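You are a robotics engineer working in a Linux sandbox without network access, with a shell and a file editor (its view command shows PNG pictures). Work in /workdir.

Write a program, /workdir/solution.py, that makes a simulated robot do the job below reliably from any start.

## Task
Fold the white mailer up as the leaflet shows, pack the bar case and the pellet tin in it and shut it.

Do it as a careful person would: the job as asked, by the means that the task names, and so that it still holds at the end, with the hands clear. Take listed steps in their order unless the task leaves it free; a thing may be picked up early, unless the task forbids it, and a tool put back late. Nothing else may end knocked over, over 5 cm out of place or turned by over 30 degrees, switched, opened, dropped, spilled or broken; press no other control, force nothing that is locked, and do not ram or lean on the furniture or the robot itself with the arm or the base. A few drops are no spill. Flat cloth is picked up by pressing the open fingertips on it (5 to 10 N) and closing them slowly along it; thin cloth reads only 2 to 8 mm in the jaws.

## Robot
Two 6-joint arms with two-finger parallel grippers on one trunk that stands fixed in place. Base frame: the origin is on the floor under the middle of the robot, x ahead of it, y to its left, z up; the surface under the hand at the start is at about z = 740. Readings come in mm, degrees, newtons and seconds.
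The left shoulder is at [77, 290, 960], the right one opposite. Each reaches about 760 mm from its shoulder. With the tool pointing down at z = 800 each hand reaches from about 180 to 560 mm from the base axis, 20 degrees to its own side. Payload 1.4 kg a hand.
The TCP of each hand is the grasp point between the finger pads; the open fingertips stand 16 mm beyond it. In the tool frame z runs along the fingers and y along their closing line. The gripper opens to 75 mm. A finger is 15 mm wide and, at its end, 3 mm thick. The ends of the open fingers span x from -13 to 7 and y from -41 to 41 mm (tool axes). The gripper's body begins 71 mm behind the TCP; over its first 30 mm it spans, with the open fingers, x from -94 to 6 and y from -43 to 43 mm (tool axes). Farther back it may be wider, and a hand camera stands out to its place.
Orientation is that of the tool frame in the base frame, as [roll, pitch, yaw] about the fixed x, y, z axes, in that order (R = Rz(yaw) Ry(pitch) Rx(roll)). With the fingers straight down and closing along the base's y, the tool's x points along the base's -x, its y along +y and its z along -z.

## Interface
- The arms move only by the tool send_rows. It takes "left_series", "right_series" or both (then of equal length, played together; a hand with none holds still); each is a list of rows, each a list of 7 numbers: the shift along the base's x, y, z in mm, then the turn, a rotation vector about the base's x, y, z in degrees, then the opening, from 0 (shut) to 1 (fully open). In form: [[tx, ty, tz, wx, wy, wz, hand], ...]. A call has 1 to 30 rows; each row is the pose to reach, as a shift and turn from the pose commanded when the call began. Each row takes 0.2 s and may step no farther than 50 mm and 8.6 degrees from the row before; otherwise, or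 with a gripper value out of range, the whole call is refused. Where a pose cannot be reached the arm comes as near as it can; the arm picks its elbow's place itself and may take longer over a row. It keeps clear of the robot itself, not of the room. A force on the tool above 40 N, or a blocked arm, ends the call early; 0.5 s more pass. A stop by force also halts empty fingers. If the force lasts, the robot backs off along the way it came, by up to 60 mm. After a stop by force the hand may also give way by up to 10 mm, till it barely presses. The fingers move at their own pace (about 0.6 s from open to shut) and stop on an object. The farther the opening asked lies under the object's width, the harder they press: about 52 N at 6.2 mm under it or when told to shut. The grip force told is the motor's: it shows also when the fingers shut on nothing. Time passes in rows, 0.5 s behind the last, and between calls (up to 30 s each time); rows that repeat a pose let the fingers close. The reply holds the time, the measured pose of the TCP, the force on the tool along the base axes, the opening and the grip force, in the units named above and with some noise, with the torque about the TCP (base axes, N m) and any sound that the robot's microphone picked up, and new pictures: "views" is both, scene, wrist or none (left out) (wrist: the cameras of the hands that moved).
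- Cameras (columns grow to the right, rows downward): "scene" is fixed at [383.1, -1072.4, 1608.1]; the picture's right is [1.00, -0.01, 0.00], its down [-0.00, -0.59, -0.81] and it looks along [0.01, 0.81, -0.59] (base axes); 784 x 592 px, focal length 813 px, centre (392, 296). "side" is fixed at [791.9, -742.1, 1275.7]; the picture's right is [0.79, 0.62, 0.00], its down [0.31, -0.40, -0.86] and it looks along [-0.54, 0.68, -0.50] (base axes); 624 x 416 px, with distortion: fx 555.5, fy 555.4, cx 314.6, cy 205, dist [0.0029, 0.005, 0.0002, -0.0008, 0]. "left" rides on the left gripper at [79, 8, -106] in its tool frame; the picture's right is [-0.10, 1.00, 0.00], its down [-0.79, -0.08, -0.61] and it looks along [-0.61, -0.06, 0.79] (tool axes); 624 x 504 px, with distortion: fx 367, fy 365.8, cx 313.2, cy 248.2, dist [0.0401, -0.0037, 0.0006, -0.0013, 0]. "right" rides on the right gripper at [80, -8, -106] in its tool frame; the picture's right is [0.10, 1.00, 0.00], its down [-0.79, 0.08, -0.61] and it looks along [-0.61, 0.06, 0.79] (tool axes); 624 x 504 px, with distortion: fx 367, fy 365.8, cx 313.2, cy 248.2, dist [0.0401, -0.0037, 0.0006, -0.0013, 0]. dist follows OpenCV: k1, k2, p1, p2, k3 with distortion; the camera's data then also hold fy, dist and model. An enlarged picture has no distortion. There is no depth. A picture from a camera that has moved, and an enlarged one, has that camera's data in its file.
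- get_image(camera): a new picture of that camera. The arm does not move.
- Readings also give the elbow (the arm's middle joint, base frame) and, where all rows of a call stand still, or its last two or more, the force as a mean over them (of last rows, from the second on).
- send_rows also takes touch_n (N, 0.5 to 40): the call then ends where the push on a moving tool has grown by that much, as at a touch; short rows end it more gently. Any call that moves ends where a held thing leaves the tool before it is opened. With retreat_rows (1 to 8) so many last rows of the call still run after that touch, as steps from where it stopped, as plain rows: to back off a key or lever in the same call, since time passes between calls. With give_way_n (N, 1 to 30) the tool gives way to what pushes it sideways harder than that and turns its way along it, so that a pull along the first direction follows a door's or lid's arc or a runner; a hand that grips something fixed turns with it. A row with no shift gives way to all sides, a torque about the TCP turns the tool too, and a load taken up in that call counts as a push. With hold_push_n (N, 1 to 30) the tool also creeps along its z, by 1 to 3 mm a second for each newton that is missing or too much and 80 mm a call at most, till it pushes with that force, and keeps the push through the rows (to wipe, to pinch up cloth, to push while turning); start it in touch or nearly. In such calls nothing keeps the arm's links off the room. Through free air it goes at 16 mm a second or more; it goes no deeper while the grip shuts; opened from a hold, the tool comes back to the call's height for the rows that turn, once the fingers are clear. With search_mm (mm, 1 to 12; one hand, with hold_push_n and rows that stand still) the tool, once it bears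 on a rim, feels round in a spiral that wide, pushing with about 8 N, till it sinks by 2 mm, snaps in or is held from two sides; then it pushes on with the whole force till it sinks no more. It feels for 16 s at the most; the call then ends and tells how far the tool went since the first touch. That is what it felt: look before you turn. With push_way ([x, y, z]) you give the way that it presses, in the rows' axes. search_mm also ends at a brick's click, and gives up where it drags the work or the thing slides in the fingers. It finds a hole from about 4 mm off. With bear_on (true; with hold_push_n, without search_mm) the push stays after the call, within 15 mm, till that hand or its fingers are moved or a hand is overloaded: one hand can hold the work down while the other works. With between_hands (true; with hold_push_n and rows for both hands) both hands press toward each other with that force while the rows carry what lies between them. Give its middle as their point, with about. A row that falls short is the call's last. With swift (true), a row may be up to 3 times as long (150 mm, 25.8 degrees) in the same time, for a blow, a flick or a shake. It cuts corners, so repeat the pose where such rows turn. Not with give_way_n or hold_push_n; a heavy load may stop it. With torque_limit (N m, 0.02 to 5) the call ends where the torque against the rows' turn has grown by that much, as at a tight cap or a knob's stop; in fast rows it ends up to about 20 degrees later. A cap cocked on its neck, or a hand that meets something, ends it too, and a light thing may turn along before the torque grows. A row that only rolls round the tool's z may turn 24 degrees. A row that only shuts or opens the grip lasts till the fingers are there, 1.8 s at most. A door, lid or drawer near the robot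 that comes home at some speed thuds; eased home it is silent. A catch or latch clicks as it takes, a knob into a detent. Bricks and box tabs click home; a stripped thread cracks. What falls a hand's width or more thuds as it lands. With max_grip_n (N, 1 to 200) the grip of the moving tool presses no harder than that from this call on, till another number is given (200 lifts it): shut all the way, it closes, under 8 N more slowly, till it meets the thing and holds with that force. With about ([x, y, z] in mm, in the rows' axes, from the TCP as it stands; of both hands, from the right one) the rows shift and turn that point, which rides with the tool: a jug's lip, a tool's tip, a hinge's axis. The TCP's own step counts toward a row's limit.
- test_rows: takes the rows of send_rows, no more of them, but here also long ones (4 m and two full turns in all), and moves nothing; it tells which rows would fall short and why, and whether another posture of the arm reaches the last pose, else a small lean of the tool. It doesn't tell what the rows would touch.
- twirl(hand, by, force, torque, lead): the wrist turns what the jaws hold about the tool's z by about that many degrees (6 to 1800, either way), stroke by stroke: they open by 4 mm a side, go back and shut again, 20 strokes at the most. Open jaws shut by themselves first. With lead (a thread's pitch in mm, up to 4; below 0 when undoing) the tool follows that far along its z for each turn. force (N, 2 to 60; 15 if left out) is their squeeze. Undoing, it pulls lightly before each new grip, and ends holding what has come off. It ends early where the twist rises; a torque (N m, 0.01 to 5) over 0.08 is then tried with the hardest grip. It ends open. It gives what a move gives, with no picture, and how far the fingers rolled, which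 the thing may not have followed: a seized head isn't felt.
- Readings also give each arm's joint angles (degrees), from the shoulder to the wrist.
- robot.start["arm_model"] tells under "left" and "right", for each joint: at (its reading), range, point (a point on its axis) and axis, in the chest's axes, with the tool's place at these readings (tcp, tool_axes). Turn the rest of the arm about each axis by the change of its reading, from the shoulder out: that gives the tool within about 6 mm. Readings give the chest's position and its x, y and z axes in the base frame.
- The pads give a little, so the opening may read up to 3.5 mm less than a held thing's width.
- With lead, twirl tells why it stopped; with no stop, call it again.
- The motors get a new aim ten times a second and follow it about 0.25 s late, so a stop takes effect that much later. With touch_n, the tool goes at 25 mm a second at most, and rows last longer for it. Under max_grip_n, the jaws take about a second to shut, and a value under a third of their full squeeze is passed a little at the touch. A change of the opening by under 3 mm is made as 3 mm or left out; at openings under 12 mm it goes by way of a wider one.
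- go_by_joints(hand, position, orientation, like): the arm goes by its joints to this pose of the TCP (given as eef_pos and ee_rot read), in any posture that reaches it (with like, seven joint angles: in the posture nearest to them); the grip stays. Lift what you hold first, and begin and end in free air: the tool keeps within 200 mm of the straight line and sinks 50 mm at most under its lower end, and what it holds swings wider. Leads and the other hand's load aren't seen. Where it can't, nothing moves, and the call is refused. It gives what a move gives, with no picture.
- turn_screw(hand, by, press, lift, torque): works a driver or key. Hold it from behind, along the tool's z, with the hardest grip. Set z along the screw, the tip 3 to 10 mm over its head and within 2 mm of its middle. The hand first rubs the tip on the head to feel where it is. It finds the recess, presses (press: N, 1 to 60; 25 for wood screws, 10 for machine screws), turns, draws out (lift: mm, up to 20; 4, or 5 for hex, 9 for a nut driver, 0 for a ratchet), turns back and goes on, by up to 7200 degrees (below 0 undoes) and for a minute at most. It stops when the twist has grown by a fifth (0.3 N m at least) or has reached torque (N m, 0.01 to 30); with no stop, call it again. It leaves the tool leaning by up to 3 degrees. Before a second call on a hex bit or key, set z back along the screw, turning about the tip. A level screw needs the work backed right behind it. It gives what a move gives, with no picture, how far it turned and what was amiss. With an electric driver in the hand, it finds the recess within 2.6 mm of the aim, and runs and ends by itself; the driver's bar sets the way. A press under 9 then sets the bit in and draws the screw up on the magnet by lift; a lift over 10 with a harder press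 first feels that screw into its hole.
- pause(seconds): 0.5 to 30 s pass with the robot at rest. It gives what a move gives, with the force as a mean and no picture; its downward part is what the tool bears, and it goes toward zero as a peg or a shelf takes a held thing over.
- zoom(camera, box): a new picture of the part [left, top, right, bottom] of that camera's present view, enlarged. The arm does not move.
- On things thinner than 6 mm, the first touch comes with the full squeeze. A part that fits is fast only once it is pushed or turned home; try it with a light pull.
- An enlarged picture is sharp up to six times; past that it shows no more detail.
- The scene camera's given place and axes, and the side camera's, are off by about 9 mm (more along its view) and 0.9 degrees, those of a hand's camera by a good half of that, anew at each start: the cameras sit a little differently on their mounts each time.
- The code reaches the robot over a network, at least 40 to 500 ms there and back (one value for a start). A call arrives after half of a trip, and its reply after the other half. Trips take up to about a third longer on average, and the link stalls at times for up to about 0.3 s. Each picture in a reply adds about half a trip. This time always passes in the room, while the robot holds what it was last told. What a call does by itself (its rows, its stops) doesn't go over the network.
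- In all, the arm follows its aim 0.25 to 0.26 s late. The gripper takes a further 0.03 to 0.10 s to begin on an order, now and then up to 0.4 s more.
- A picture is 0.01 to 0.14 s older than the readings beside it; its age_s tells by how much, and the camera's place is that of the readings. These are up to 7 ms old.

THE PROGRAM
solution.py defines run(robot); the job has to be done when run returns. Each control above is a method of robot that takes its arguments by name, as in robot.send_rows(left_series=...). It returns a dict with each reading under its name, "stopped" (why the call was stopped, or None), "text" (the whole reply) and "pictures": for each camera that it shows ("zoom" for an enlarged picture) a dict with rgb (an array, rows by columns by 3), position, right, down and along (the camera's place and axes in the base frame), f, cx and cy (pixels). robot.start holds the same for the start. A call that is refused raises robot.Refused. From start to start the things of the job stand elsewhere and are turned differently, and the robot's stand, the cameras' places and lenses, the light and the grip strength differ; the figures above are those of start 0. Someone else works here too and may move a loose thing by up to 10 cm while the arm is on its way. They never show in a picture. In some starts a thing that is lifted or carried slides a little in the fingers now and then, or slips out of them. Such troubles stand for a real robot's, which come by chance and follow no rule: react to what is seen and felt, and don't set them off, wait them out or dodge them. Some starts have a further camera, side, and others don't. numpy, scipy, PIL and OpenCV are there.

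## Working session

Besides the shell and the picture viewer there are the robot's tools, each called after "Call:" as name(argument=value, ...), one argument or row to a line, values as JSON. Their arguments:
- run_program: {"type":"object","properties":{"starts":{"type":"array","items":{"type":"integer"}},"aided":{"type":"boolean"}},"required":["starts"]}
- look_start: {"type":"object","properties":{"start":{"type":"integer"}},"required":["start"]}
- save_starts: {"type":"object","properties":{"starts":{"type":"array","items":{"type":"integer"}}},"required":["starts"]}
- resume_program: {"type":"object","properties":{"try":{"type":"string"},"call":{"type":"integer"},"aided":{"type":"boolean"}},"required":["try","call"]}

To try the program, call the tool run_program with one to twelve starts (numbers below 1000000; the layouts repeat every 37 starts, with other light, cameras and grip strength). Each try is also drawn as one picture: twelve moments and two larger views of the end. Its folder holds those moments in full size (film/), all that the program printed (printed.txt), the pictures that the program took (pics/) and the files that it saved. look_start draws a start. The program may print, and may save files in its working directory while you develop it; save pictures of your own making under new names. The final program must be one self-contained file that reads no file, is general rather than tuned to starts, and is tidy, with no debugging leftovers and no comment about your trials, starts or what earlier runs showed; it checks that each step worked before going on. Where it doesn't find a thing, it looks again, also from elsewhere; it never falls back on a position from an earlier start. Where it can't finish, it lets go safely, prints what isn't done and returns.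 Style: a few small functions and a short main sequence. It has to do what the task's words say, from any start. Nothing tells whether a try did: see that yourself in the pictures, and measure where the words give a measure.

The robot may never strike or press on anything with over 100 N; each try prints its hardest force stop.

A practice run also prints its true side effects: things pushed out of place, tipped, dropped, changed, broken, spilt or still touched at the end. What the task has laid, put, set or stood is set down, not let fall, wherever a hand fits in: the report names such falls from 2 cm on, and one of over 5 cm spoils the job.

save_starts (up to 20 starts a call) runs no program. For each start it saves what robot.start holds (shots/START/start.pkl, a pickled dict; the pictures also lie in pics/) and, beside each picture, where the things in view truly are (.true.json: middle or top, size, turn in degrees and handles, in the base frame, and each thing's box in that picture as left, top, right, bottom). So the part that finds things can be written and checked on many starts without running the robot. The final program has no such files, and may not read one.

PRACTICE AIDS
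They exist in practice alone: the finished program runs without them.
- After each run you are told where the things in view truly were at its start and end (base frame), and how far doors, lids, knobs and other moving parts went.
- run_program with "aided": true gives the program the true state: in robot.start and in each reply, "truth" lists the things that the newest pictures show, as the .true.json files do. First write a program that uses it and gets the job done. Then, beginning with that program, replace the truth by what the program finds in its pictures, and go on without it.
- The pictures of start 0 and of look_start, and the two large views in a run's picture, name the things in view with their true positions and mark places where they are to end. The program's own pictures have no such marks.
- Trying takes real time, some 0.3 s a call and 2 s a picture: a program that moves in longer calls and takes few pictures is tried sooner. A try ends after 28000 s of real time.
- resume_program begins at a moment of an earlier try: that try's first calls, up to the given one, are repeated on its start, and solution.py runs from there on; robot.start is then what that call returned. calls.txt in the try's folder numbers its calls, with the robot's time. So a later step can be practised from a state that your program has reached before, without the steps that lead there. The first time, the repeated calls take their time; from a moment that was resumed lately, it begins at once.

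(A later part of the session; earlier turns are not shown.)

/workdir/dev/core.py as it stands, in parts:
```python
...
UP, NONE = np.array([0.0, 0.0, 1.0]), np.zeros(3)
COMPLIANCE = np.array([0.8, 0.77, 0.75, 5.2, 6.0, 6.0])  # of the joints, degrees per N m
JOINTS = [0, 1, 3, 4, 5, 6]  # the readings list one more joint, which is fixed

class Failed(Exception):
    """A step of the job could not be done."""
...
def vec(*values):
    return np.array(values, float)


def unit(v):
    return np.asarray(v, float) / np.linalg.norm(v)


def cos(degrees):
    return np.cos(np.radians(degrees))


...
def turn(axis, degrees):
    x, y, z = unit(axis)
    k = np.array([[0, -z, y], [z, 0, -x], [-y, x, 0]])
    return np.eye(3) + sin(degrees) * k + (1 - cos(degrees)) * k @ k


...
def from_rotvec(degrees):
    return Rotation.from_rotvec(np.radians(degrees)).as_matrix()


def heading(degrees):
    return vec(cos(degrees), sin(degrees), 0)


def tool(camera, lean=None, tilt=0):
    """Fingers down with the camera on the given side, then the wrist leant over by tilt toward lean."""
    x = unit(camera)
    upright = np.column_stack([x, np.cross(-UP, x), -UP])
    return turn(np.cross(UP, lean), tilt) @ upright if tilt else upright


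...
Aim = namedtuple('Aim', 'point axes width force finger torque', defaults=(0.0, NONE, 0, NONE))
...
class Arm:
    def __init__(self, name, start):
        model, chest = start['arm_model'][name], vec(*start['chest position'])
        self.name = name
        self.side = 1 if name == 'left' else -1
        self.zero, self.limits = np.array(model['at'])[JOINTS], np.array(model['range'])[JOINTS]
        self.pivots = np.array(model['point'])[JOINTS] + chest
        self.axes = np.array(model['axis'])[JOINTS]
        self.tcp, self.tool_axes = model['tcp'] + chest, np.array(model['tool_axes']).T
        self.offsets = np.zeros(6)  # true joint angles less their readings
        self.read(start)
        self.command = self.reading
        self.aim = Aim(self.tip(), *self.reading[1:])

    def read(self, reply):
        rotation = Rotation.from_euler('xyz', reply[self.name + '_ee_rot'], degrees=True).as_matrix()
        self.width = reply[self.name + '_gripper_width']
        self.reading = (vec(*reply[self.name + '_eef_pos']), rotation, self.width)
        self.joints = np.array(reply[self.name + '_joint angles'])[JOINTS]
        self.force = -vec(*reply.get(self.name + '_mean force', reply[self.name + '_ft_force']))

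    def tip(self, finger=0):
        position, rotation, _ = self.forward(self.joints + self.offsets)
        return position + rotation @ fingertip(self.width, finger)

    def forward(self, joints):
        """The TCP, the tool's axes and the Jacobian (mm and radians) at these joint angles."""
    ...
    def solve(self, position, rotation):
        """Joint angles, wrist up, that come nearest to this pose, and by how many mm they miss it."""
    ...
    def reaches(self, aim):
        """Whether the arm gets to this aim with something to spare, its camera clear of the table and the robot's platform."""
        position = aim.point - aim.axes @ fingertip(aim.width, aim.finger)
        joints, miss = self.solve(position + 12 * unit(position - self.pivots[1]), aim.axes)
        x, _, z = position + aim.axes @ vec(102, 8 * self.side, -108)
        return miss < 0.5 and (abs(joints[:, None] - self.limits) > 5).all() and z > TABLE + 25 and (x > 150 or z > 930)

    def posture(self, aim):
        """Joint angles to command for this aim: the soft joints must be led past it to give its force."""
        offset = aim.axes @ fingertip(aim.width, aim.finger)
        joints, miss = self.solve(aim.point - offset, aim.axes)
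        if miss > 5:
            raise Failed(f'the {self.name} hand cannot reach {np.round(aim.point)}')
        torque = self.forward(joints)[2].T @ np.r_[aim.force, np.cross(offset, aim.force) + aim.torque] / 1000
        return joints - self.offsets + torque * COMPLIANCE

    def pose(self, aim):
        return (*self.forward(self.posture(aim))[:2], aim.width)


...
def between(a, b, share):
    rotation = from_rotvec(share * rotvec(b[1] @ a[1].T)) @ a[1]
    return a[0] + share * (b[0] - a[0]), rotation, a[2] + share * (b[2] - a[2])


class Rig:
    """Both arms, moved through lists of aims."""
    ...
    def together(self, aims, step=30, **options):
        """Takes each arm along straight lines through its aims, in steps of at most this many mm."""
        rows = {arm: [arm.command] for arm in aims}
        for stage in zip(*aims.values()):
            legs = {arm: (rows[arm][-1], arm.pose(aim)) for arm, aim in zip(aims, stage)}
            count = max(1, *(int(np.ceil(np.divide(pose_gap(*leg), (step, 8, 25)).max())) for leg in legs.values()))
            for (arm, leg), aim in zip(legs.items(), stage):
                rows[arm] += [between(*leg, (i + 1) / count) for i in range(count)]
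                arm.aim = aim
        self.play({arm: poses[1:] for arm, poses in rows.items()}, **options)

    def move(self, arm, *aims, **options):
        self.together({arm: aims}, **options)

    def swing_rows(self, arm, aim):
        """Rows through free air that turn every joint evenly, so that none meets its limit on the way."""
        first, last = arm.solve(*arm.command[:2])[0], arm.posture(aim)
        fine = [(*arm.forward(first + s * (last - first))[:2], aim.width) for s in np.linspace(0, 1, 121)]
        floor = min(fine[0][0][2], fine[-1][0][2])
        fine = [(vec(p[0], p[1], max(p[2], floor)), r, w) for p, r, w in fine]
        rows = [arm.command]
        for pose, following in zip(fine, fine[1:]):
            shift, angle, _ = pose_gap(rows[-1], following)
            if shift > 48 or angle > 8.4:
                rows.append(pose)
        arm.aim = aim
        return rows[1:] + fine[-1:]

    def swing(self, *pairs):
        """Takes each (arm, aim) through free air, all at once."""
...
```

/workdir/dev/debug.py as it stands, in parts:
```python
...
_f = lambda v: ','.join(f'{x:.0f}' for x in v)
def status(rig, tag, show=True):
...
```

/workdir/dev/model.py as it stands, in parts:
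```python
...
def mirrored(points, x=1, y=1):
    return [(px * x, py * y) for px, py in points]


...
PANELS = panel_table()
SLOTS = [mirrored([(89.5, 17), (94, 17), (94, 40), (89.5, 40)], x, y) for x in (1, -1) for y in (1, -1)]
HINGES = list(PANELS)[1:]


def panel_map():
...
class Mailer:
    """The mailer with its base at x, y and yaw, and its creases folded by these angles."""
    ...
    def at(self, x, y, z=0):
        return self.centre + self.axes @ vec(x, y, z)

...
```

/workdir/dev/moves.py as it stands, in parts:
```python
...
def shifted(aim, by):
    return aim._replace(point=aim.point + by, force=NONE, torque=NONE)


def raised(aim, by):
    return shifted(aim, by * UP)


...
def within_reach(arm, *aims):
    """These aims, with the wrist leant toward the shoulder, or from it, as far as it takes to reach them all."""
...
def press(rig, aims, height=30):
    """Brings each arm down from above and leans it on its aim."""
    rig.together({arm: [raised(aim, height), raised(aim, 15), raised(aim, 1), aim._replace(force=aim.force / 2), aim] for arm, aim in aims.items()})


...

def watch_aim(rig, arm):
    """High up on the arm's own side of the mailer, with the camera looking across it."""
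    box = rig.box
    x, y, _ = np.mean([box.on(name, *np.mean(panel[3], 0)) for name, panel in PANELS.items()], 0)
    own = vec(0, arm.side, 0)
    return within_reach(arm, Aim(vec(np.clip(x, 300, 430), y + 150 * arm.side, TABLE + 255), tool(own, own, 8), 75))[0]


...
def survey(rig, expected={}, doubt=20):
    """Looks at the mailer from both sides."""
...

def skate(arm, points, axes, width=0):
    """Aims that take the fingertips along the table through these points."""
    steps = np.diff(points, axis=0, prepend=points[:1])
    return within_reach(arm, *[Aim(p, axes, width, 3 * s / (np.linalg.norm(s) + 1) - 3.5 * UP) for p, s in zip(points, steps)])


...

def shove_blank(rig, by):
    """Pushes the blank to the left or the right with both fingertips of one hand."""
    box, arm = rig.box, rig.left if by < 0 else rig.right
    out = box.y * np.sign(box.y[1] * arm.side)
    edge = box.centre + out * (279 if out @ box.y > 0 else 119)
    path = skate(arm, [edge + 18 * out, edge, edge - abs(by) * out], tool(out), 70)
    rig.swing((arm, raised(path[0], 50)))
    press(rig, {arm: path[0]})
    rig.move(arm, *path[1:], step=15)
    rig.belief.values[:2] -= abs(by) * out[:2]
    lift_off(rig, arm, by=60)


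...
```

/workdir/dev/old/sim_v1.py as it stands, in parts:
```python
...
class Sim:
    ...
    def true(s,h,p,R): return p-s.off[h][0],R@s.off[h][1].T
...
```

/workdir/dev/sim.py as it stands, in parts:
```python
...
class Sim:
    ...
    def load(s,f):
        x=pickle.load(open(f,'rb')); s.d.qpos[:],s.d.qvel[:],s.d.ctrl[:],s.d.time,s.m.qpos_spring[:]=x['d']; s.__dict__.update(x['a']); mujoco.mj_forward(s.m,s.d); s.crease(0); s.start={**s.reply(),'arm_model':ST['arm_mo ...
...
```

```bash
cd /workdir/dev; cat steps.py debug.py logrobot.py t1.py t2.py x2.py mont.py; ls ../runs; ls ..; ls ../runs/018*
```

```text
# ---------------------------------------------------------------- moves

def shifted(aim, by):
    return aim._replace(point=aim.point + by, force=NONE, torque=NONE)


def raised(aim, by):
    return shifted(aim, by * UP)


def rest_aim(arm):
    return Aim(vec(340, 290 * arm.side, 930), tool(heading(180)), 75)


def press(rig, arm, aim, height=30):
    """Comes down from above and leans on the aim."""
    rig.move(arm, raised(aim, height), raised(aim, 15), raised(aim, 1), aim._replace(force=aim.force / 2), aim)


def lift_off(rig, arm, by=40):
    rig.move(arm, raised(arm.aim, 2), raised(arm.aim, by))


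class Crease:
    """A crease through point; out is the way that its flap lies before folding, toward the way that it folds."""

    def __init__(self, point, out, toward=UP):
        self.point, self.out, self.toward = point, out, toward
        self.axis = np.cross(out, toward)

    def along(self, angle):
        return cos(angle) * self.out + sin(angle) * self.toward

    def at(self, angle, radius):
        return self.point + radius * self.along(angle)

    def hand(self, angle):
        """Tool axes with the fingers along the flap at this angle, pointing at the crease, and the camera toward the robot."""
        x, z = -np.sign(self.axis[0]) * self.axis, -self.along(angle)
        return np.column_stack([x, np.cross(z, x), z])

    @property
    def outer_finger(self):
        return 1 if self.hand(90)[:, 1] @ self.out > 0 else -1

    def push(self, angle, radius, axes, force, width=0, finger=0):
        """A fingertip on the flap's outer face, pushing square to it."""
        normal = self.along(angle + 90)
        return Aim(self.at(angle, radius) - 4 * normal, axes, width, force * normal, finger)


def carry_edge(rig, arm, crease, length, thrust, lift, top):
    """Nothing fits under a flat flap: a finger pushes against its edge and takes it up by friction."""
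    aim = Aim(crease.at(0, length + 10) - 1.5 * UP, crease.hand(73), 75, -3 * UP, crease.outer_finger)
    press(rig, arm, aim)
    level = arm.tip(aim.finger)[2] - crease.point[2]
    edge = lambda angle, force: aim._replace(point=crease.at(angle, length) + level * UP, force=force)
    rig.move(arm, edge(0, -thrust * crease.out - 3 * UP), step=10)
    status(rig, 'pushed')
    arc = lambda a: edge(a, -thrust * crease.along(a) + lift * min(1, a / 15) * crease.along(a + 90))
    rig.move(arm, *map(arc, np.linspace(0, top, 7)[1:]), step=10)
    status(rig, 'carried')
    rig.move(arm, edge(top, NONE), shifted(arm.aim, 20 * crease.along(top)), step=20)


def get_under(rig, arm, crease, length, depth, width, push):
    """Slides a finger along the table, in under the raised edge of a flap."""
    aim = Aim(crease.at(0, length + 15) - 0.5 * UP, crease.hand(32), width, -2 * UP, crease.outer_finger if width else 0)
    rig.move(arm, raised(aim, 50))
    press(rig, arm, aim)
    aim = aim._replace(point=crease.at(0, length - depth) - 0.5 * UP, force=-2 * UP - (1.5 + push) * crease.out)
    rig.move(arm, aim, step=15)
    status(rig, 'under')


def sweep_over(rig, arm, crease, first, extra):
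    """Pushes a wall over till it lies on the base, so that it springs back to upright."""
    hand = lambda a: crease.hand(np.interp(a, (50, 110, 170), (32, 50, 68)))
    for angles in range(first, 111, 10), range(120, 151, 10), (160, 170, 175):
        rig.move(arm, *[crease.push(a, 45, hand(a), np.interp(a, (90, 120, 170), (5.4, 5.4 + extra, 10 + extra))) for a in angles], step=12)
        status(rig, 'swept')
    rig.move(arm, *[crease.push(a, 45, hand(a), max(0, 4 * (a - 90) / 80)) for a in (165, 140, 120, 100, 80, 60)], step=20)


def crack_lid(rig):
    box, holder, worker = locate(rig), rig.right, rig.left
    front, lid = Crease(box.at(30, -54, 1.5), -box.y), Crease(box.at(0, 115, 1.5), box.y)
    hold = Aim(box.at(0, 20, 3), front.hand(65), 0, -22 * UP + 3 * box.y)
    rig.swing((worker, Aim(box.at(0, 285, 50), lid.hand(73), 75, finger=lid.outer_finger)), (holder, raised(hold, 50)))
    press(rig, holder, hold)
    carry_edge(rig, worker, lid, 160, 9, 1.4, 52)
    lift_off(rig, holder, 60)
    status(rig, 'gap', 'scene')


def fold_front(rig):
    box, holder, worker = locate(rig), rig.left, rig.right
    front, back = Crease(box.at(30, -54, 1.5), -box.y), Crease(box.at(0, 54, 1.5), box.y)
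    tip = Aim(box.at(0, 165, 3), back.hand(85), 0, -5 * UP)
    rig.move(holder, raised(holder.aim, 20))
    rig.swing((worker, Aim(box.at(30, -150, 50), front.hand(32))), (holder, raised(tip, 90)))
    press(rig, holder, tip, 50)
    status(rig, 'tipped')
    get_under(rig, worker, front, 61, 20, 0, 0)
    hold = Aim(box.at(20, 32, 3), back.hand(58), 0, -20 * UP - 2 * box.y)
    rig.move(holder, raised(tip, 2), raised(tip, 70), raised(hold, 60))
    status(rig, 'dropped')
    press(rig, holder, hold)
    status(rig, 'held')
    sweep_over(rig, worker, front, 20, 0)
    lift_off(rig, holder, 60)
    status(rig, 'front free', 'scene')


def fold_back(rig):
    box, holder, worker = locate(rig), rig.right, rig.left
    front, back = Crease(box.at(30, -54, 1.5), -box.y), Crease(box.at(0, 54, 1.5), box.y)
    hold = Aim(box.at(0, -20, 3), front.hand(67), 0, -22 * UP + 3 * box.y)
    rig.together({holder: [raised(holder.aim, 70), raised(hold, 85)], worker: [raised(worker.aim, 50), Aim(box.at(0, 300, 100), back.hand(32))]})
    press(rig, holder, hold)
    get_under(rig, worker, back, 221, 25, 36, 0)

    def gripped(wall, lid, force=0, width=0, radius=86):
        return Aim(back.at(wall, 61) + radius * back.along(lid), back.hand(lid), width, force * back.along(lid + 90))

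    rig.move(worker, gripped(5, 32, 1, 24, 130), gripped(5, 32, 1, 24), step=20)
    status(rig, 'around')
    rig.move(worker, gripped(5, 32, 1), hold=3)
    status(rig, 'gripped')
    for walls in (20, 35, 50), (65, 80, 95):
        rig.move(worker, *[gripped(a, a + 22 - a / 8, 2) for a in walls], step=20)
        status(rig, 'wall up')
    rig.move(worker, *[gripped(a, a + 15) for a in (80, 65, 50)], gripped(50, 65, 0, 30), gripped(50, 65, 0, 30, 175))
    status(rig, 'let go')
    rig.move(worker, Aim(back.at(35, 260), back.hand(45)), Aim(back.at(10, 200), back.hand(32)), back.push(20, 75, back.hand(32), 0), back.push(35, 47, back.hand(32), 0))
    status(rig, 'under wall')
    sweep_over(rig, worker, back, 50, 5)
    lift_off(rig, holder, 90)
    status(rig, 'back free', 'scene')


# ---------------------------------------------------------------- development only
TRUTH = {}
_note = Rig.note


def _take(reply):
    for x in reply.get('truth') or []:
        TRUTH[x['name'].replace('white mailer ', '')] = x


def note(self, reply):
    _take(reply)
    return _note(self, reply)


Rig.note = note
_short = lambda n: ''.join(w[0] for w in n.split()).upper() if ' ' in n else n
_f = lambda v: ','.join(f'{x:.0f}' for x in v)


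def status(rig, tag, show=True):
    if not show:
        return
    box = rig.box
    out = [f'{tag}: box {_f(rig.belief.values[:3])}'] + [f'{_short(k)}{v:.0f}' for k, v in box.folds.items() if abs(v) > 2.5]
    if 'white mailer' in TRUTH:
        m = TRUTH['white mailer']
        out += [f"| true {_f(m['centre'][:2])},{m['yaw']:.0f}" + (f" tilt {m['tilt']:.0f}" if m['tilt'] else '')] + [f"{_short(k)}{v['now']:.0f}" for k, v in TRUTH.items() if abs(v.get('now', 0)) > 2.5]
    out += [f"| {a.name[0].upper()} {_f(box.axes.T @ (a.tip(a.aim.finger) - box.centre))} F {_f(box.axes.T @ a.force)} w{a.width:.0f}" for a in rig.arms if a.tip()[2] < 960 and abs(a.tip()[1]) < 330]
    print(*out, *(rig.robot.report() if 'Sim' in globals() else ()))
    if 'Sim' in globals():
        rig.robot.snap(tag)
import time, pickle
class LogRobot:
    """development only: keeps every call and reply (without pixels) in log.pkl"""
    def __init__(s,r):
        s._r=r; s.start=r.start; s.Refused=r.Refused; s.log=[('start',{},s._strip(r.start),time.time())]
    def _strip(s,r):
        r={k:v for k,v in r.items()}
        if 'pictures' in r: r['pictures']={c:{k:v for k,v in p.items() if k!='rgb'} for c,p in r['pictures'].items()}
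        return r
    def save(s):
        with open('log.pkl','wb') as f: pickle.dump(s.log,f)
    def __getattr__(s,n):
        f=getattr(s._r,n)
        def call(**k):
            r=f(**k); s.log.append((n,k,s._strip(r),time.time()))
            return r
        return call
_run=run
def run(robot):
    lr=LogRobot(robot)
    try: _run(lr)
    finally: lr.save()
import sys,time
from sim import *
exec(''.join(open(f).read() for f in('core.py','model.py','see.py','moves.py','debug.py')))
s=Sim(box=(407,-8,-83),case=(676,225,100),tin=(322,-237),edge=230,err=1,seed=1); s.views=[((0,-700,700),(0,0,0))]; rig=Rig(s); t=time.time()
try:
    find_blank(rig); park(rig,rig.left,CASE); park(rig,rig.right,TIN); print([_f([*x['centre'],x['yaw']]) for x in s.truth()[:3]]); line_up(rig)
finally: s.frames+=[cv2.resize(i[...,::-1],(480,360)) for i in s.shots[-3:]]; s.snap(); s.film(3); print([_f([*x['centre'],x['yaw']]) for x in s.truth()[:3]]); print(time.time()-t,s.d.time)
import sys,time
from sim import *
exec(''.join(open(f).read() for f in('core.py','model.py','see.py','moves.py','debug.py')))
for b,e in (((407,-8,-83),230),((457,-141,-122),280),((295,-10,-87),150),((377,-52,52),200),((391,-150,-172),200),((458,61,-119),280),((466,47,158),280),((326,132,-59),160))[int(sys.argv[1])::2]:
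  s=Sim(box=b,case=(380,480,100),tin=(380,-480),edge=e,err=1,seed=b[0]); rig=Rig(s)
  try: find_blank(rig); line_up(rig)
  except Failed as x: print(x)


def run(robot):
    rig = Rig(robot)
    box = locate(rig)
    for arm, other in (rig.right, rig.left), (rig.left, rig.right):
        rig.swing((other, rest_aim(other)))
        own = vec(0, arm.side, 0)
        c = box.centre + 3 * UP
        near = vec(c[0], np.clip(c[1] * arm.side, 20, 300) * arm.side, c[2])
        back = heading(180)
        looks = [(near + 150 * UP, tool(back)), (near + 40 * UP, tool(back)), (near + 40 * UP, tool(back, own, 30)), (near + 40 * UP, tool(back, own, 58)),
                 (near + 40 * UP + 120 * own, tool(back, own, 58)), (near + 100 * UP + 120 * own, tool(back, own, 30)),
                 (near + 100 * UP + 120 * own, tool(back, -own, 25)), (near + 100 * UP + 120 * own, tool(back, back, 25)),
                 (near + 120 * UP + 120 * own, tool(own)), (near + 40 * UP + 120 * own, tool(own, own, 40)),
                 (near + 120 * UP + 60 * own, tool(heading(50 * arm.side))), (near + 120 * UP + 60 * own, tool(heading(135 * arm.side))),
                 (near + 120 * UP, tool(heading(-135 * arm.side))), (near + 150 * UP, tool(back))]
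        for i, (point, axes) in enumerate(looks):
            try:
                rig.swing((arm, Aim(point, axes, 75 if i in (0, 13) else 0)))
                robot.get_image(camera=arm.name)
            except Failed as e:
                print(i, e)
        for lean in 0, 30:
            aim = Aim(near, tool(back, own, lean), 0, -4 * UP)
            rig.swing((arm, raised(aim, 40)))
            press(rig, arm, aim)
            for force in -4 * UP, -20 * UP, -20 * UP + 6 * own, -20 * UP - 6 * own:
                rig.move(arm, aim._replace(force=force), step=10)
                robot.get_image(camera=arm.name)
            status(rig, 'pressed')
            lift_off(rig, arm, 60)
    rig.swing((rig.left, rest_aim(rig.left)))
    robot.get_image(camera='scene')
    robot.zoom(camera='scene', box=[200, 220, 560, 492])
import sys
from PIL import Image
def mont(files,out='/tmp/m.png',cols=3,w=620):
    ims=[Image.open(f).convert('RGB') for f in files]
    ims=[i.resize((w,int(i.height*w/i.width)),Image.LANCZOS) for i in ims]
    h=max(i.height for i in ims); rows=(len(ims)+cols-1)//cols
    W=Image.new('RGB',(w*cols,h*rows))
    for k,i in enumerate(ims): W.paste(i,(w*(k%cols),h*(k//cols)))
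    W.save(out)
if __name__=='__main__': mont(sys.argv[3:],cols=int(sys.argv[1]),w=int(sys.argv[2]))
003_start4
004_start0
005_start29
006_start13
006_start24
006_start29
007_start18
007_start24
007_start29
008_start13
008_start18
008_start24
009_start13
009_start18
009_start24
010_start24
011_start24
012_start24
013_start13
013_start24
013_start31
014_start13
014_start24
014_start31
015_start24
015_start31
016_start31
017_start11
018_start11
018_start13
__pycache__
dev
pics
runs
shots
solution.py
start0
../runs/018_start11:
calls.txt
film
film.png
log.pkl
pics
printed.txt
solution.py

../runs/018_start13:
calls.txt
film
film.png
log.pkl
pics
printed.txt
solution.py
```

View /workdir/start0/pics/000_scene.png

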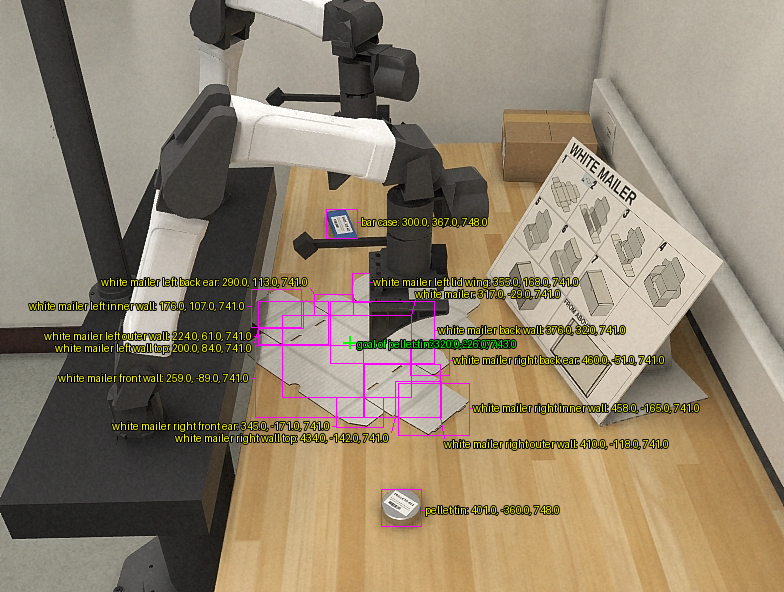

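```bash
cd /workdir/dev; export OMP_NUM_THREADS=1; cat > fr.py <<'EOF'
import pickle,glob,sys
exec(''.join(open(f).read() for f in('core.py','model.py','see.py')))
rows=[]
for f in sorted(glob.glob('../runs/01[78]*/log.pkl')):
    L=pickle.load(open(f,'rb')); st=L[0][2]; arms={h:Arm(h,st) for h in('left','right')}
    for n,k,r,t in L[1:]:
        if n!='send_rows': continue
        for h,a in arms.items():
            S=k.get(h+'_series'); 
            a.read(r)
            if not S: continue
            p0,R0,_=a.command; P=[(p0,R0)]+[(p0+vec(*s[:3]),from_rotvec(s[3:6])@R0) for s in S]
            Q=np.array([a.solve(*p)[0] for p in P]); a.command=(*P[-1],S[-1][6]*75)
            if r['stopped']: a.command=a.reading; continue
            d=np.diff(Q,axis=0); sg=np.zeros(6); tr=np.zeros(6)
            for j in range(6):
                x=0
                for v in d[:,j]: x=np.clip(x+v,-.5,.5)
                sg[j]=x*2
            if a.tip()[2]>760: rows.append((f[8:19],h,Q[-1],a.joints-Q[-1],sg,a.reading[0]-P[-1][0], a.force))
for key in sorted({r[:2] for r in rows}):
    R=[r for r in rows if r[:2]==key]; E=np.array([r[3] for r in R]); G=np.array([r[4] for r in R]); ok=abs(E).max(1)<3
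    E,G=E[ok],G[ok]; out=[]
    for j in range(6):
        A=np.c_[G[:,j],np.ones(len(G))]; c=np.linalg.lstsq(A,E[:,j],rcond=None)[0]; out.append(f'{c[0]:5.2f}/{c[1]:5.2f}/{E[:,j].std():.2f}>{(E[:,j]-A@c).std():.2f}')
    print(key,len(E),*out, np.sqrt(np.mean(np.array([r[5] for r in R])[ok]**2,0)).round(1))
EOF
python3 fr.py
```

```text
('017_start11', 'left') 6 -0.11/ 0.01/0.16>0.12 -0.50/ 0.02/0.52>0.23 -0.17/ 0.06/0.42>0.40 -0.06/-0.08/0.34>0.33  0.04/ 0.25/0.36>0.36 -0.17/ 0.01/0.21>0.14 [0.9 0.7 2.9]
('017_start11', 'right') 5 -0.17/-0.18/0.16>0.09 -0.44/ 0.01/0.48>0.19 -0.41/-0.03/0.47>0.25 -0.48/-0.20/0.44>0.21 -0.20/-0.10/0.40>0.36  0.05/-0.21/0.08>0.07 [1.6 1.1 2.5]
('018_start11', 'left') 20 -0.12/ 0.04/0.25>0.23 -0.36/ 0.10/0.43>0.24 -0.09/-0.19/0.35>0.34 -0.08/ 0.11/0.30>0.29 -0.30/ 0.01/0.32>0.22 -0.22/ 0.04/0.33>0.26 [1.  1.5 2.2]
('018_start11', 'right') 19 -0.17/ 0.01/0.21>0.15 -0.36/ 0.01/0.40>0.19 -0.28/-0.02/0.50>0.41 -0.23/ 0.05/0.40>0.33 -0.31/ 0.09/0.30>0.17 -0.28/ 0.02/0.34>0.22 [1.1 1.2 2.1]
('018_start13', 'left') 20 -0.15/ 0.09/0.24>0.20 -0.31/-0.15/0.42>0.30 -0.44/-0.00/0.57>0.37 -0.33/ 0.06/0.57>0.47 -0.28/ 0.03/0.30>0.20 -0.25/ 0.12/0.41>0.34 [1.6 1.9 2.2]
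('018_start13', 'right') 19 -0.19/-0.01/0.20>0.12 -0.26/-0.14/0.33>0.22 -0.42/ 0.10/0.53>0.32 -0.28/-0.08/0.46>0.37 -0.30/-0.02/0.30>0.19 -0.21/ 0.01/0.29>0.23 [1.4 1.3 2. ]
```

```bash
cd /workdir/dev; export OMP_NUM_THREADS=1; python3 - <<'EOF'
s=open('core.py').read()
s=s.replace("JOINTS = [0, 1,","FRICTION = np.array([0.2, 0.36, 0.35, 0.3, 0.3, 0.25])  # by so many degrees a joint trails its command\nJOINTS = [0, 1,")
s=s.replace("""        self.aim = Aim(self.tip(), *self.reading[1:])
""","""        self.aim, self.wanted, self.travel = Aim(self.tip(), *self.reading[1:]), self.joints, np.zeros(6)
""")
s=s.replace('''    def posture(self, aim):
        """Joint angles to command for this aim: the soft joints must be led past it to give its force."""''','''    def lead_to(self, aim):
        """Joint angles to command for the next aim: the soft joints must be led past it, for its force and their friction."""''')
s=s.replace("""        return joints - self.offsets + torque * COMPLIANCE

    def pose(self, aim):
        return (*self.forward(self.posture(aim))[:2], aim.width)
""","""        self.aim, self.wanted, self.travel = aim, joints, np.clip(self.travel + (joints - self.wanted) / 0.2, -1, 1)
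        return joints - self.offsets + torque * COMPLIANCE + self.travel * FRICTION

    def pose(self, joints):
        return (*self.forward(joints)[:2], self.aim.width)
""")
s=s.replace("arm.pose(aim)) for arm, aim in zip(aims, stage)}","arm.pose(arm.lead_to(aim))) for arm, aim in zip(aims, stage)}")
s=s.replace("""            for (arm, leg), aim in zip(legs.items(), stage):
                rows[arm] += [between(*leg, (i + 1) / count) for i in range(count)]
                arm.aim = aim
""","""            for arm, leg in legs.items():
                rows[arm] += [between(*leg, (i + 1) / count) for i in range(count)]
""")
s=s.replace("arm.posture(aim)\n        fine = [(*arm.forward(first + s * (last - first))[:2], aim.width) for s","arm.lead_to(aim)\n        fine = [arm.pose(first + s * (last - first)) for s")
s=s.replace("        arm.aim = aim\n        return rows[1:]","        return rows[1:]")
open('core.py','w').write(s)
s=open('moves.py').read()
a=s.index('def skate('); b=s.index('def shove_blank')
s=s[:a]+'''def skate(arm, point, way, camera, width=0):
    """The fingertips on the table, going this way. They trail the wrist, so that they do not dig in."""
    return within_reach(arm, Aim(point, tool(camera, way, 12), width, 2 * way - 2.5 * UP))[0]


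def turn_blank(rig, angle, shift):
    """One hand pins the blank down and the other pushes a side flap round. The pin is set so that it also shifts."""
    box, way = rig.box, np.sign(angle)
    flap = box.x * np.sign(turn(UP, angle)[0] @ box.x)
    pusher, holder = rig.arms[::-int(way)]
    pole = np.linalg.lstsq(np.eye(3) - turn(UP, angle), shift, rcond=1e-3)[0]
    pole = box.centre + pole * min(1, 45 / np.linalg.norm(pole))
    ahead = way * np.cross(UP, flap)
    edge = box.centre + 180 * flap - 54 * ahead
    path = [skate(pusher, pole + r @ (edge - pole), r @ ahead, r @ -flap) for r in (turn(UP, a) for a in np.linspace(0, angle, 9))]
    start = path[0]._replace(point=edge - 16 * ahead, force=-2.5 * UP)
    pin, = within_reach(holder, Aim(pole + 3 * UP, tool(heading(180), vec(0, holder.side, 0), 40), 0, -8 * UP))
    rig.swing((pusher, raised(start, 50)), (holder, raised(pin, 50)))
    press(rig, {pusher: start, holder: pin})
    status(rig, 'pinned')
    rig.move(pusher, *path, step=15)
    rig.belief.values[:3] = *(pole + turn(UP, angle) @ (box.centre - pole))[:2], box.yaw + angle
    status(rig, 'turned')
    draw_off(rig, pusher, holder)


'''+s[b:]
s=s.replace("""    path = skate(arm, [edge + 18 * out, edge, edge - abs(by) * out], tool(out), 70)
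    rig.swing((arm, raised(path[0], 50)))
    press(rig, {arm: path[0]})
    rig.move(arm, *path[1:], step=15)
""","""    path = [skate(arm, edge - far * out, -out, out, 70) for far in np.linspace(-18, abs(by), 4)]
    rig.swing((arm, raised(path[0], 50)))
    press(rig, {arm: path[0]._replace(force=-2.5 * UP)})
    rig.move(arm, *path, step=15)
""")
s=s.replace('''def watch_aim(''','''def draw_off(rig, *arms, by=70):
    """Takes the hands up from the work and apart."""
    rig.together({arm: [raised(arm.aim, 2), raised(arm.aim, by), *within_reach(arm, shifted(arm.aim, vec(0, 60 * arm.side, by + 20)))] for arm in arms}, step=45)


def watch_aim(''')
open('moves.py','w').write(s)
EOF
(python3 t2.py 0 > /tmp/a0 2>&1 &  python3 t2.py 1 > /tmp/a1 2>&1; wait); cut -c1-260 /tmp/a0 /tmp/a1
```

```text
calibrated: box 406,-7,277 | true 407,-8,-83
pinned: box 406,-7,277 | true 407,-8,-83 | L 37,-8,3 F 1,-1,-10 w0 | R 180,-72,-1 F 1,-2,-4 w0
turned: box 366,-40,360 | true 388,-14,-22 | L 50,2,3 F -2,-4,-11 w0 | R 161,-86,-1 F 13,12,-5 w0
slid: box 389,-8,349 | true 390,-9,-11
pinned: box 389,-8,349 | true 390,-9,-11 | L 36,-23,3 F -0,0,-10 w0 | R 177,-71,-0 F -3,-3,-4 w0
turned: box 384,-14,360 | true 390,-8,-11 | L 36,-22,3 F -0,0,-10 w0 | R 171,-76,1 F 10,10,-6 w0 ('hands', (29, 40.0, 'left rail', 'right rail'))
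slid: box 392,-2,354 | true 393,-3,-6 ('hands', (18, 41.0, 'left rail', 'right rail'))
calibrated: box 294,-11,273 | true 295,-10,-87
pinned: box 294,-11,273 | true 295,-10,-87 | L -4,30,2 F -0,-0,-11 w0 | R 181,-72,-0 F 2,-0,-5 w0
turned: box 330,-40,360 | true 339,-25,-14 | L 8,41,2 F -2,-4,-11 w0 | R 164,-78,-0 F 9,9,-5 w0
slid: box 342,-22,352 | true 342,-22,-8
pinned: box 342,-22,352 | true 342,-22,-8 | L 37,-21,2 F -1,-1,-10 w0 | R 178,-72,-0 F -4,-3,-4 w0
turned: box 338,-27,360 | true 342,-22,-8 | L 37,-20,2 F -1,-1,-10 w0 | R 174,-70,0 F 2,6,-4 w0 ('hands', (28, 40.2, 'left rail', 'right rail'))
slid: box 343,-20,354 | true 344,-19,-6 ('hands', (25, 41.4, 'left rail', 'right rail'))
calibrated: box 389,-150,188 | true 391,-150,-172
pinned: box 389,-150,188 | true 391,-150,-172 | L -179,-73,-0 F 2,-2,-5 w0 | R -43,-6,3 F 1,-2,-10 w0
turned: box 388,-144,180 | true 391,-150,-172 | L -171,-69,0 F -11,12,-9 w0 | R -43,-6,3 F 1,-2,-10 w0
slid: box 393,-154,185 | true 395,-153,-175
met 81/653: box 376,39,185 | true 395,-152,-175
slid: box 394,-151,185 | true 395,-152,-175
slid: box 396,-85,180 | true 398,-85,-180
slid: box 398,-58,180 | true 399,-59,-180
slid: box 399,-32,181 | true 400,-33,-179
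slid: box 399,-12,181 | true 400,-13,-179
the blank could not be lined up
calibrated: box 465,48,158 | true 466,47,158
pinned: box 465,48,158 | true 466,47,158 | L -11,44,2 F 2,-0,-10 w0 | R -177,72,1 F 2,3,-5 w0
turned: box 448,46,180 | true 466,50,160 | L -14,38,2 F 1,1,-10 w0 | R -167,102,2 F -4,-8,-11 w0
slid: box 463,71,182 | true 465,70,-178 ('hands', (9, 24.2, 'left finger-1 0', 'right camera'))
calibrated: box 455,-144,238 | true 457,-141,-122
pinned: box 455,-144,238 | true 457,-141,-122 | L -180,-73,-2 F 0,-3,-4 w0 | R -43,8,3 F -0,-2,-10 w0
the left hand cannot reach [622. -49. 740.]
calibrated: box 376,-53,52 | true 377,-52,52
pinned: box 376,-53,52 | true 377,-52,52 | L 180,72,-2 F -0,3,-3 w0 | R 29,34,3 F -1,0,-10 w0
turned: box 339,-41,0 | true 362,-58,24 | L 158,100,-1 F 11,-14,-6 w0 | R 36,24,3 F -1,4,-12 w0
slid: box 362,-82,5 | true 363,-81,5 ('hands', (23, 25.6, 'left camera', 'right rail'))
calibrated: box 457,60,241 | true 458,61,-119
pinned: box 457,60,241 | true 458,61,-119 | L -180,-72,-1 F 1,-3,-4 w0 | R -6,-45,2 F -1,-1,-10 w0
turned: box 414,45,180 | true 439,35,-164 | L -172,-85,1 F -13,11,-5 w0 | R -18,-36,3 F 1,-4,-10 w0
slid: box 439,21,187 | true 439,22,-173 ('hands', (5, 26.8, 'left camera', 'right rail'))
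pinned: box 439,21,187 | true 439,22,-173 | L -177,-71,1 F 4,-3,-5 w0 | R -20,-38,2 F 1,-1,-10 w0
turned: box 433,24,180 | true 439,22,-173 | L -175,-72,1 F -13,10,-5 w0 | R -20,-38,2 F 1,-1,-10 w0 ('hands', (21, 39.0, 'left rail', 'right rail'))
slid: box 440,17,185 | true 441,18,-175 ('hands', (17, 40.0, 'left camera', 'right finger1 1'))
calibrated: box 325,134,301 | true 326,132,-59
pinned: box 325,134,301 | true 326,132,-59 | L 37,22,3 F 1,-2,-11 w0 | R 180,-72,-2 F 1,-2,-3 w0
turned: box 326,90,360 | true 335,119,-32 | L 50,30,3 F -1,-4,-12 w0 | R 130,-107,-2 F -1,4,-10 w0
slid: box 385,145,358 | true 386,142,-2
met 88/680: box 379,-40,358 | true 387,113,-2
slid: box 387,114,358 | true 387,113,-2
slid: box 386,74,358 | true 386,73,-2
slid: box 386,49,358 | true 386,48,-2
slid: box 386,24,358 | true 386,23,-2
slid: box 386,-3,357 | true 386,-3,-3
the blank could not be lined up
```

```bash
cd /workdir/dev; export OMP_NUM_THREADS=1; cp moves.py old/moves_v2.py; python3 - <<'EOF'
s=open('moves.py').read()
a=s.index('def skate(')
s=s[:a]+'''def pinch_path(arm, places, own, other):
    """Aims for a fingertip that pushes into one corner of the blank, toward the other hand, as it goes through these places."""
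    for side in 1, -1:
        path = []
        for box in places:
            inward = unit(box.at(*other) - box.at(*own))
            camera = side * arm.side * np.cross(inward, UP)
            path += within_reach(arm, Aim(box.at(*own, 1), tool(camera, -inward, 15), 0, 4.5 * inward))
            if inward[1] * arm.side > -0.55 or not arm.reaches(path[-1]):
                break
        else:
            return path


def plan_slide(rig, goal):
    """The two hands' paths that take the blank as far as they can toward this x, y and yaw, and where it then lies."""
    start, folds = rig.belief.values[:3], rig.belief.values[3:]
    for share in 1, 0.7, 0.4:
        places = [Mailer(np.r_[start + s * (goal - start), folds]) for s in np.linspace(0, share, 7)]
        for corners in sorted(CORNERS, key=lambda pair: -min(rig.box.at(*corner)[0] for corner in pair)):
            corners = sorted(corners, key=lambda corner: -rig.box.at(*corner)[1])
            paths = {arm: pinch_path(arm, places, *corners[::arm.side]) for arm in rig.arms}
            if all(paths.values()):
                return paths, start + share * (goal - start)
    raise Failed('the blank lies out of reach')


def slide_blank(rig, goal):
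    """Pinches the blank between the two hands, by two inner corners, and slides it."""
    paths, end = plan_slide(rig, goal)
    outside = {arm: path[0]._replace(point=path[0].point - 3 * path[0].force - UP, force=-2.5 * UP) for arm, path in paths.items()}
    rig.swing(*[(arm, raised(aim, 50)) for arm, aim in outside.items()])
    press(rig, outside)
    rig.together({arm: [path[0]._replace(force=path[0].force * 1.5 - 2.5 * UP), path[0]] for arm, path in paths.items()}, step=12)
    status(rig, 'pinched')
    rig.together({arm: [*path, path[-1]._replace(force=-path[-1].force / 3)] for arm, path in paths.items()}, step=20)
    rig.belief.values[:3] = end
    status(rig, 'carried')
    draw_off(rig, *rig.arms)


def line_up(rig):
    """Turns the blank till its lid points to the left or the right, and brings it before the robot."""
    yaw = 180 * round(rig.box.yaw / 180)
    goal = vec(np.clip(rig.box.centre[0] - 40, 350, 400), -40 * cos(yaw), yaw)
    for _ in range(5):
        if (abs(rig.belief.values[:3] - goal) < (30, 45, 7)).all():
            return
        slide_blank(rig, goal)
        survey(rig)
        status(rig, 'slid')
    raise Failed('the blank could not be lined up')
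'''
open('moves.py','w').write(s)
s=open('model.py').read()
s=s.replace("HINGES = list(PANELS)[1:]\n","HINGES = list(PANELS)[1:]\nCORNERS = [mirrored([corner, (-152, -62)], x) for corner in ((91, 221), (152, 62)) for x in (1, -1)]  # opposite inner corners\n")
open('model.py','w').write(s)
EOF
cat > lay.py <<'EOF'
import json,glob
LAY={}
for n in range(37):
    T={}
    for f in glob.glob(f'/workdir/shots/{n}/**/*.true.json',recursive=True):
        j=json.load(open(f)); j=j if isinstance(j,list) else j.get('things') or j.get('truth') or list(j.values())[0]
        for x in j: T[x['name']]=x
    g=lambda k:(*T[k]['centre'][:2],T[k].get('yaw',0)) if k in T else None
    LAY[n]=(g('white mailer'),g('bar case'),g('pellet tin'))
if __name__=='__main__':
    for n,l in LAY.items(): print(n,l)
EOF
python3 lay.py | tr -d ' ' | sed 's/\.0//g' | paste - - 
cat > t5.py <<'EOF'
import time
from sim import *
from lay import LAY
exec(''.join(open(f).read() for f in('core.py','model.py','see.py','moves.py','debug.py')))
rig=Rig(Sim())
for n,l in LAY.items():
    rig.belief.values[:3]=l[0]; yaw=180*round(l[0][2]/180); goal=vec(np.clip(l[0][0]-40,350,400),-40*cos(yaw),yaw); out=[]; t=time.time()
    try:
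        while abs(rig.belief.values[:3]-goal).max()>1 and len(out)<4:
            p,e=plan_slide(rig,goal); out.append(' '.join(_f(rig.box.axes.T@(q[0].point-rig.box.centre))+f' x{q[0].point[0]-l[0][0]:.0f}' for q in p.values())); rig.belief.values[:3]=e
    except Failed as x: out.append(x)
    print(n,_f(l[0]),out,f'{time.time()-t:.1f}')
EOF
python3 t5.py
```

```text
0((317,-29,-44),(300,367,-77),(401,-360,-40))	1((446,-101,-36),(391,205,-145),(405,-374,-153))
2((392,-37,-101),(518,257,-82),(383,-373,151))	3((483,-65,2),(363,310,138),(533,-338,-179))
4((445,-132,-118),(571,193,-64),(498,-456,138))	5((391,-150,-172),(364,141,-75),(284,-482,-37))
6((381,-90,-152),(241,170,152),(352,-415,158))	7((409,101,-136),(244,333,-136),(288,-140,99))
8((457,-141,-122),(524,249,125),(541,-434,19))	9((399,31,-97),(554,251,-100),(410,-388,-139))
10((324,-133,-20),(345,254,-24),(258,-318,175))	11((395,51,-20),(361,461,179),(345,-191,-72))
12((402,-111,-140),(490,208,85),(456,-500,46))	13((324,10,-97),(430,322,-153),(478,-222,-60))
14((428,92,-49),(429,391,-119),(350,-211,-96))	15((428,60,-149),(562,292,-57),(343,-308,123))
16((393,46,-103),(326,329,161),(318,-239,3))	17((378,28,-102),(416,371,-145),(482,-300,41))
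18((421,50,-91),(316,280,22),(334,-201,-62))	19((430,81,-96),(541,414,45),(376,-247,49))
20((466,47,158),(419,293,-116),(518,-259,48))	21((433,8,160),(526,309,-174),(272,-395,-137))
22((350,-121,-62),(424,221,146),(214,-352,-1))	23((411,-41,-59),(463,256,-31),(497,-313,4))
24((345,-67,-90),(478,192,-89),(399,-358,-109))	25((407,-8,-83),(676,225,100),(322,-237,-14))
26((379,64,-99),(326,379,152),(451,-179,127))	27((425,-40,-76),(513,325,32),(498,-349,-173))
28((326,132,-59),(354,422,-17),(266,-173,-136))	29((295,-10,-87),(456,367,36),(430,-239,76))
30((458,61,-119),(624,416,-138),(681,-180,-73))	31((340,-176,-5),(277,290,70),(487,-362,-113))
32((377,-52,52),(637,322,-12),(435,-285,-128))	33((386,22,144),(343,277,143),(352,-340,-40))
34((403,5,-106),(349,300,93),(272,-298,-3))	35((405,5,168),(276,263,-176),(465,-329,-151))
36((343,-28,25),(480,289,-110),(451,-184,86))	
0 317,-29,-44 ['-91,221,1 x88 152,-62,1 x66'] 0.1
1 446,-101,-36 ['-91,221,1 x56 152,-62,1 x87'] 0.5
2 392,-37,-101 ['-152,-62,1 x-32 91,221,1 x200'] 0.3
3 483,-65,2 ['-91,221,1 x-99 152,-62,1 x154'] 1.0
4 445,-132,-118 ['-152,-62,1 x17 91,221,1 x152'] 0.5
5 391,-150,-172 ['-152,-62,1 x142 91,221,1 x-59'] 0.7
6 381,-90,-152 ['-152,-62,1 x105 91,221,1 x23'] 0.3
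7 409,101,-136 ['-152,-62,1 x66 91,221,1 x88'] 0.2
8 457,-141,-122 ['-152,-62,1 x28 91,221,1 x139'] 0.6
9 399,31,-97 ['-152,-62,1 x-43 91,221,1 x208'] 0.4
10 324,-133,-20 ['-91,221,1 x-10 152,-62,1 x122'] 0.1
11 395,51,-20 ['-91,221,1 x-10 152,-62,1 x122'] 0.5
12 402,-111,-140 ['-152,-62,1 x77 91,221,1 x72'] 0.3
13 324,10,-97 ['-152,-62,1 x-43 91,221,1 x208'] 0.2
14 428,92,-49 ['-91,221,1 x107 152,-62,1 x53'] 0.3
15 428,60,-149 ['-152,-62,1 x98 91,221,1 x36'] 0.4
16 393,46,-103 ['-152,-62,1 x-26 91,221,1 x195'] 0.3
17 378,28,-102 ['-152,-62,1 x-29 91,221,1 x197'] 0.3
18 421,50,-91 ['-152,-62,1 x-59 91,221,1 x219'] 0.5
19 430,81,-96 ['-152,-62,1 x-46 152,62,1 x46', '-152,-62,1 x83 91,221,1 x-16'] 3.4
20 466,47,158 ['152,-62,1 x-118 -91,221,1 x2'] 0.0
21 433,8,160 ['152,-62,1 x-122 -91,221,1 x10'] 0.0
22 350,-121,-62 ['-91,221,1 x152 152,-62,1 x17'] 0.1
23 411,-41,-59 ['-91,221,1 x143 152,-62,1 x25'] 0.2
24 345,-67,-90 ['-91,221,1 x221 152,-62,1 x-62'] 0.7
25 407,-8,-83 ['-91,221,1 x208 152,-62,1 x-43'] 0.4
26 379,64,-99 ['-152,-62,1 x-37 91,221,1 x204'] 0.3
27 425,-40,-76 ['-91,221,1 x192 152,-62,1 x-23'] 0.4
28 326,132,-59 ['-91,221,1 x143 152,-62,1 x25'] 0.1
29 295,-10,-87 ['-91,221,1 x216 152,-62,1 x-54'] 0.1
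30 458,61,-119 ['-152,-62,1 x19 91,221,1 x149'] 0.5
31 340,-176,-5 ['-91,221,1 x-71 152,-62,1 x146'] 0.2
32 377,-52,52 ['152,62,1 x45 -152,-62,1 x-45', '91,221,1 x9 -152,-62,1 x-149'] 1.9
33 386,22,144 ['152,-62,1 x-87 -91,221,1 x-56', '152,-62,1 x-133 -91,221,1 x-11', '152,-62,1 x-157 -91,221,1 x16'] 7.5
34 403,5,-106 ['-152,-62,1 x-18 91,221,1 x187'] 0.3
35 405,5,168 ['-152,-62,1 x162 91,221,1 x-135'] 0.8
36 343,-28,25 ['152,62,1 x112 -152,-62,1 x-112', '91,221,1 x34 -152,-62,1 x-128'] 4.6
```

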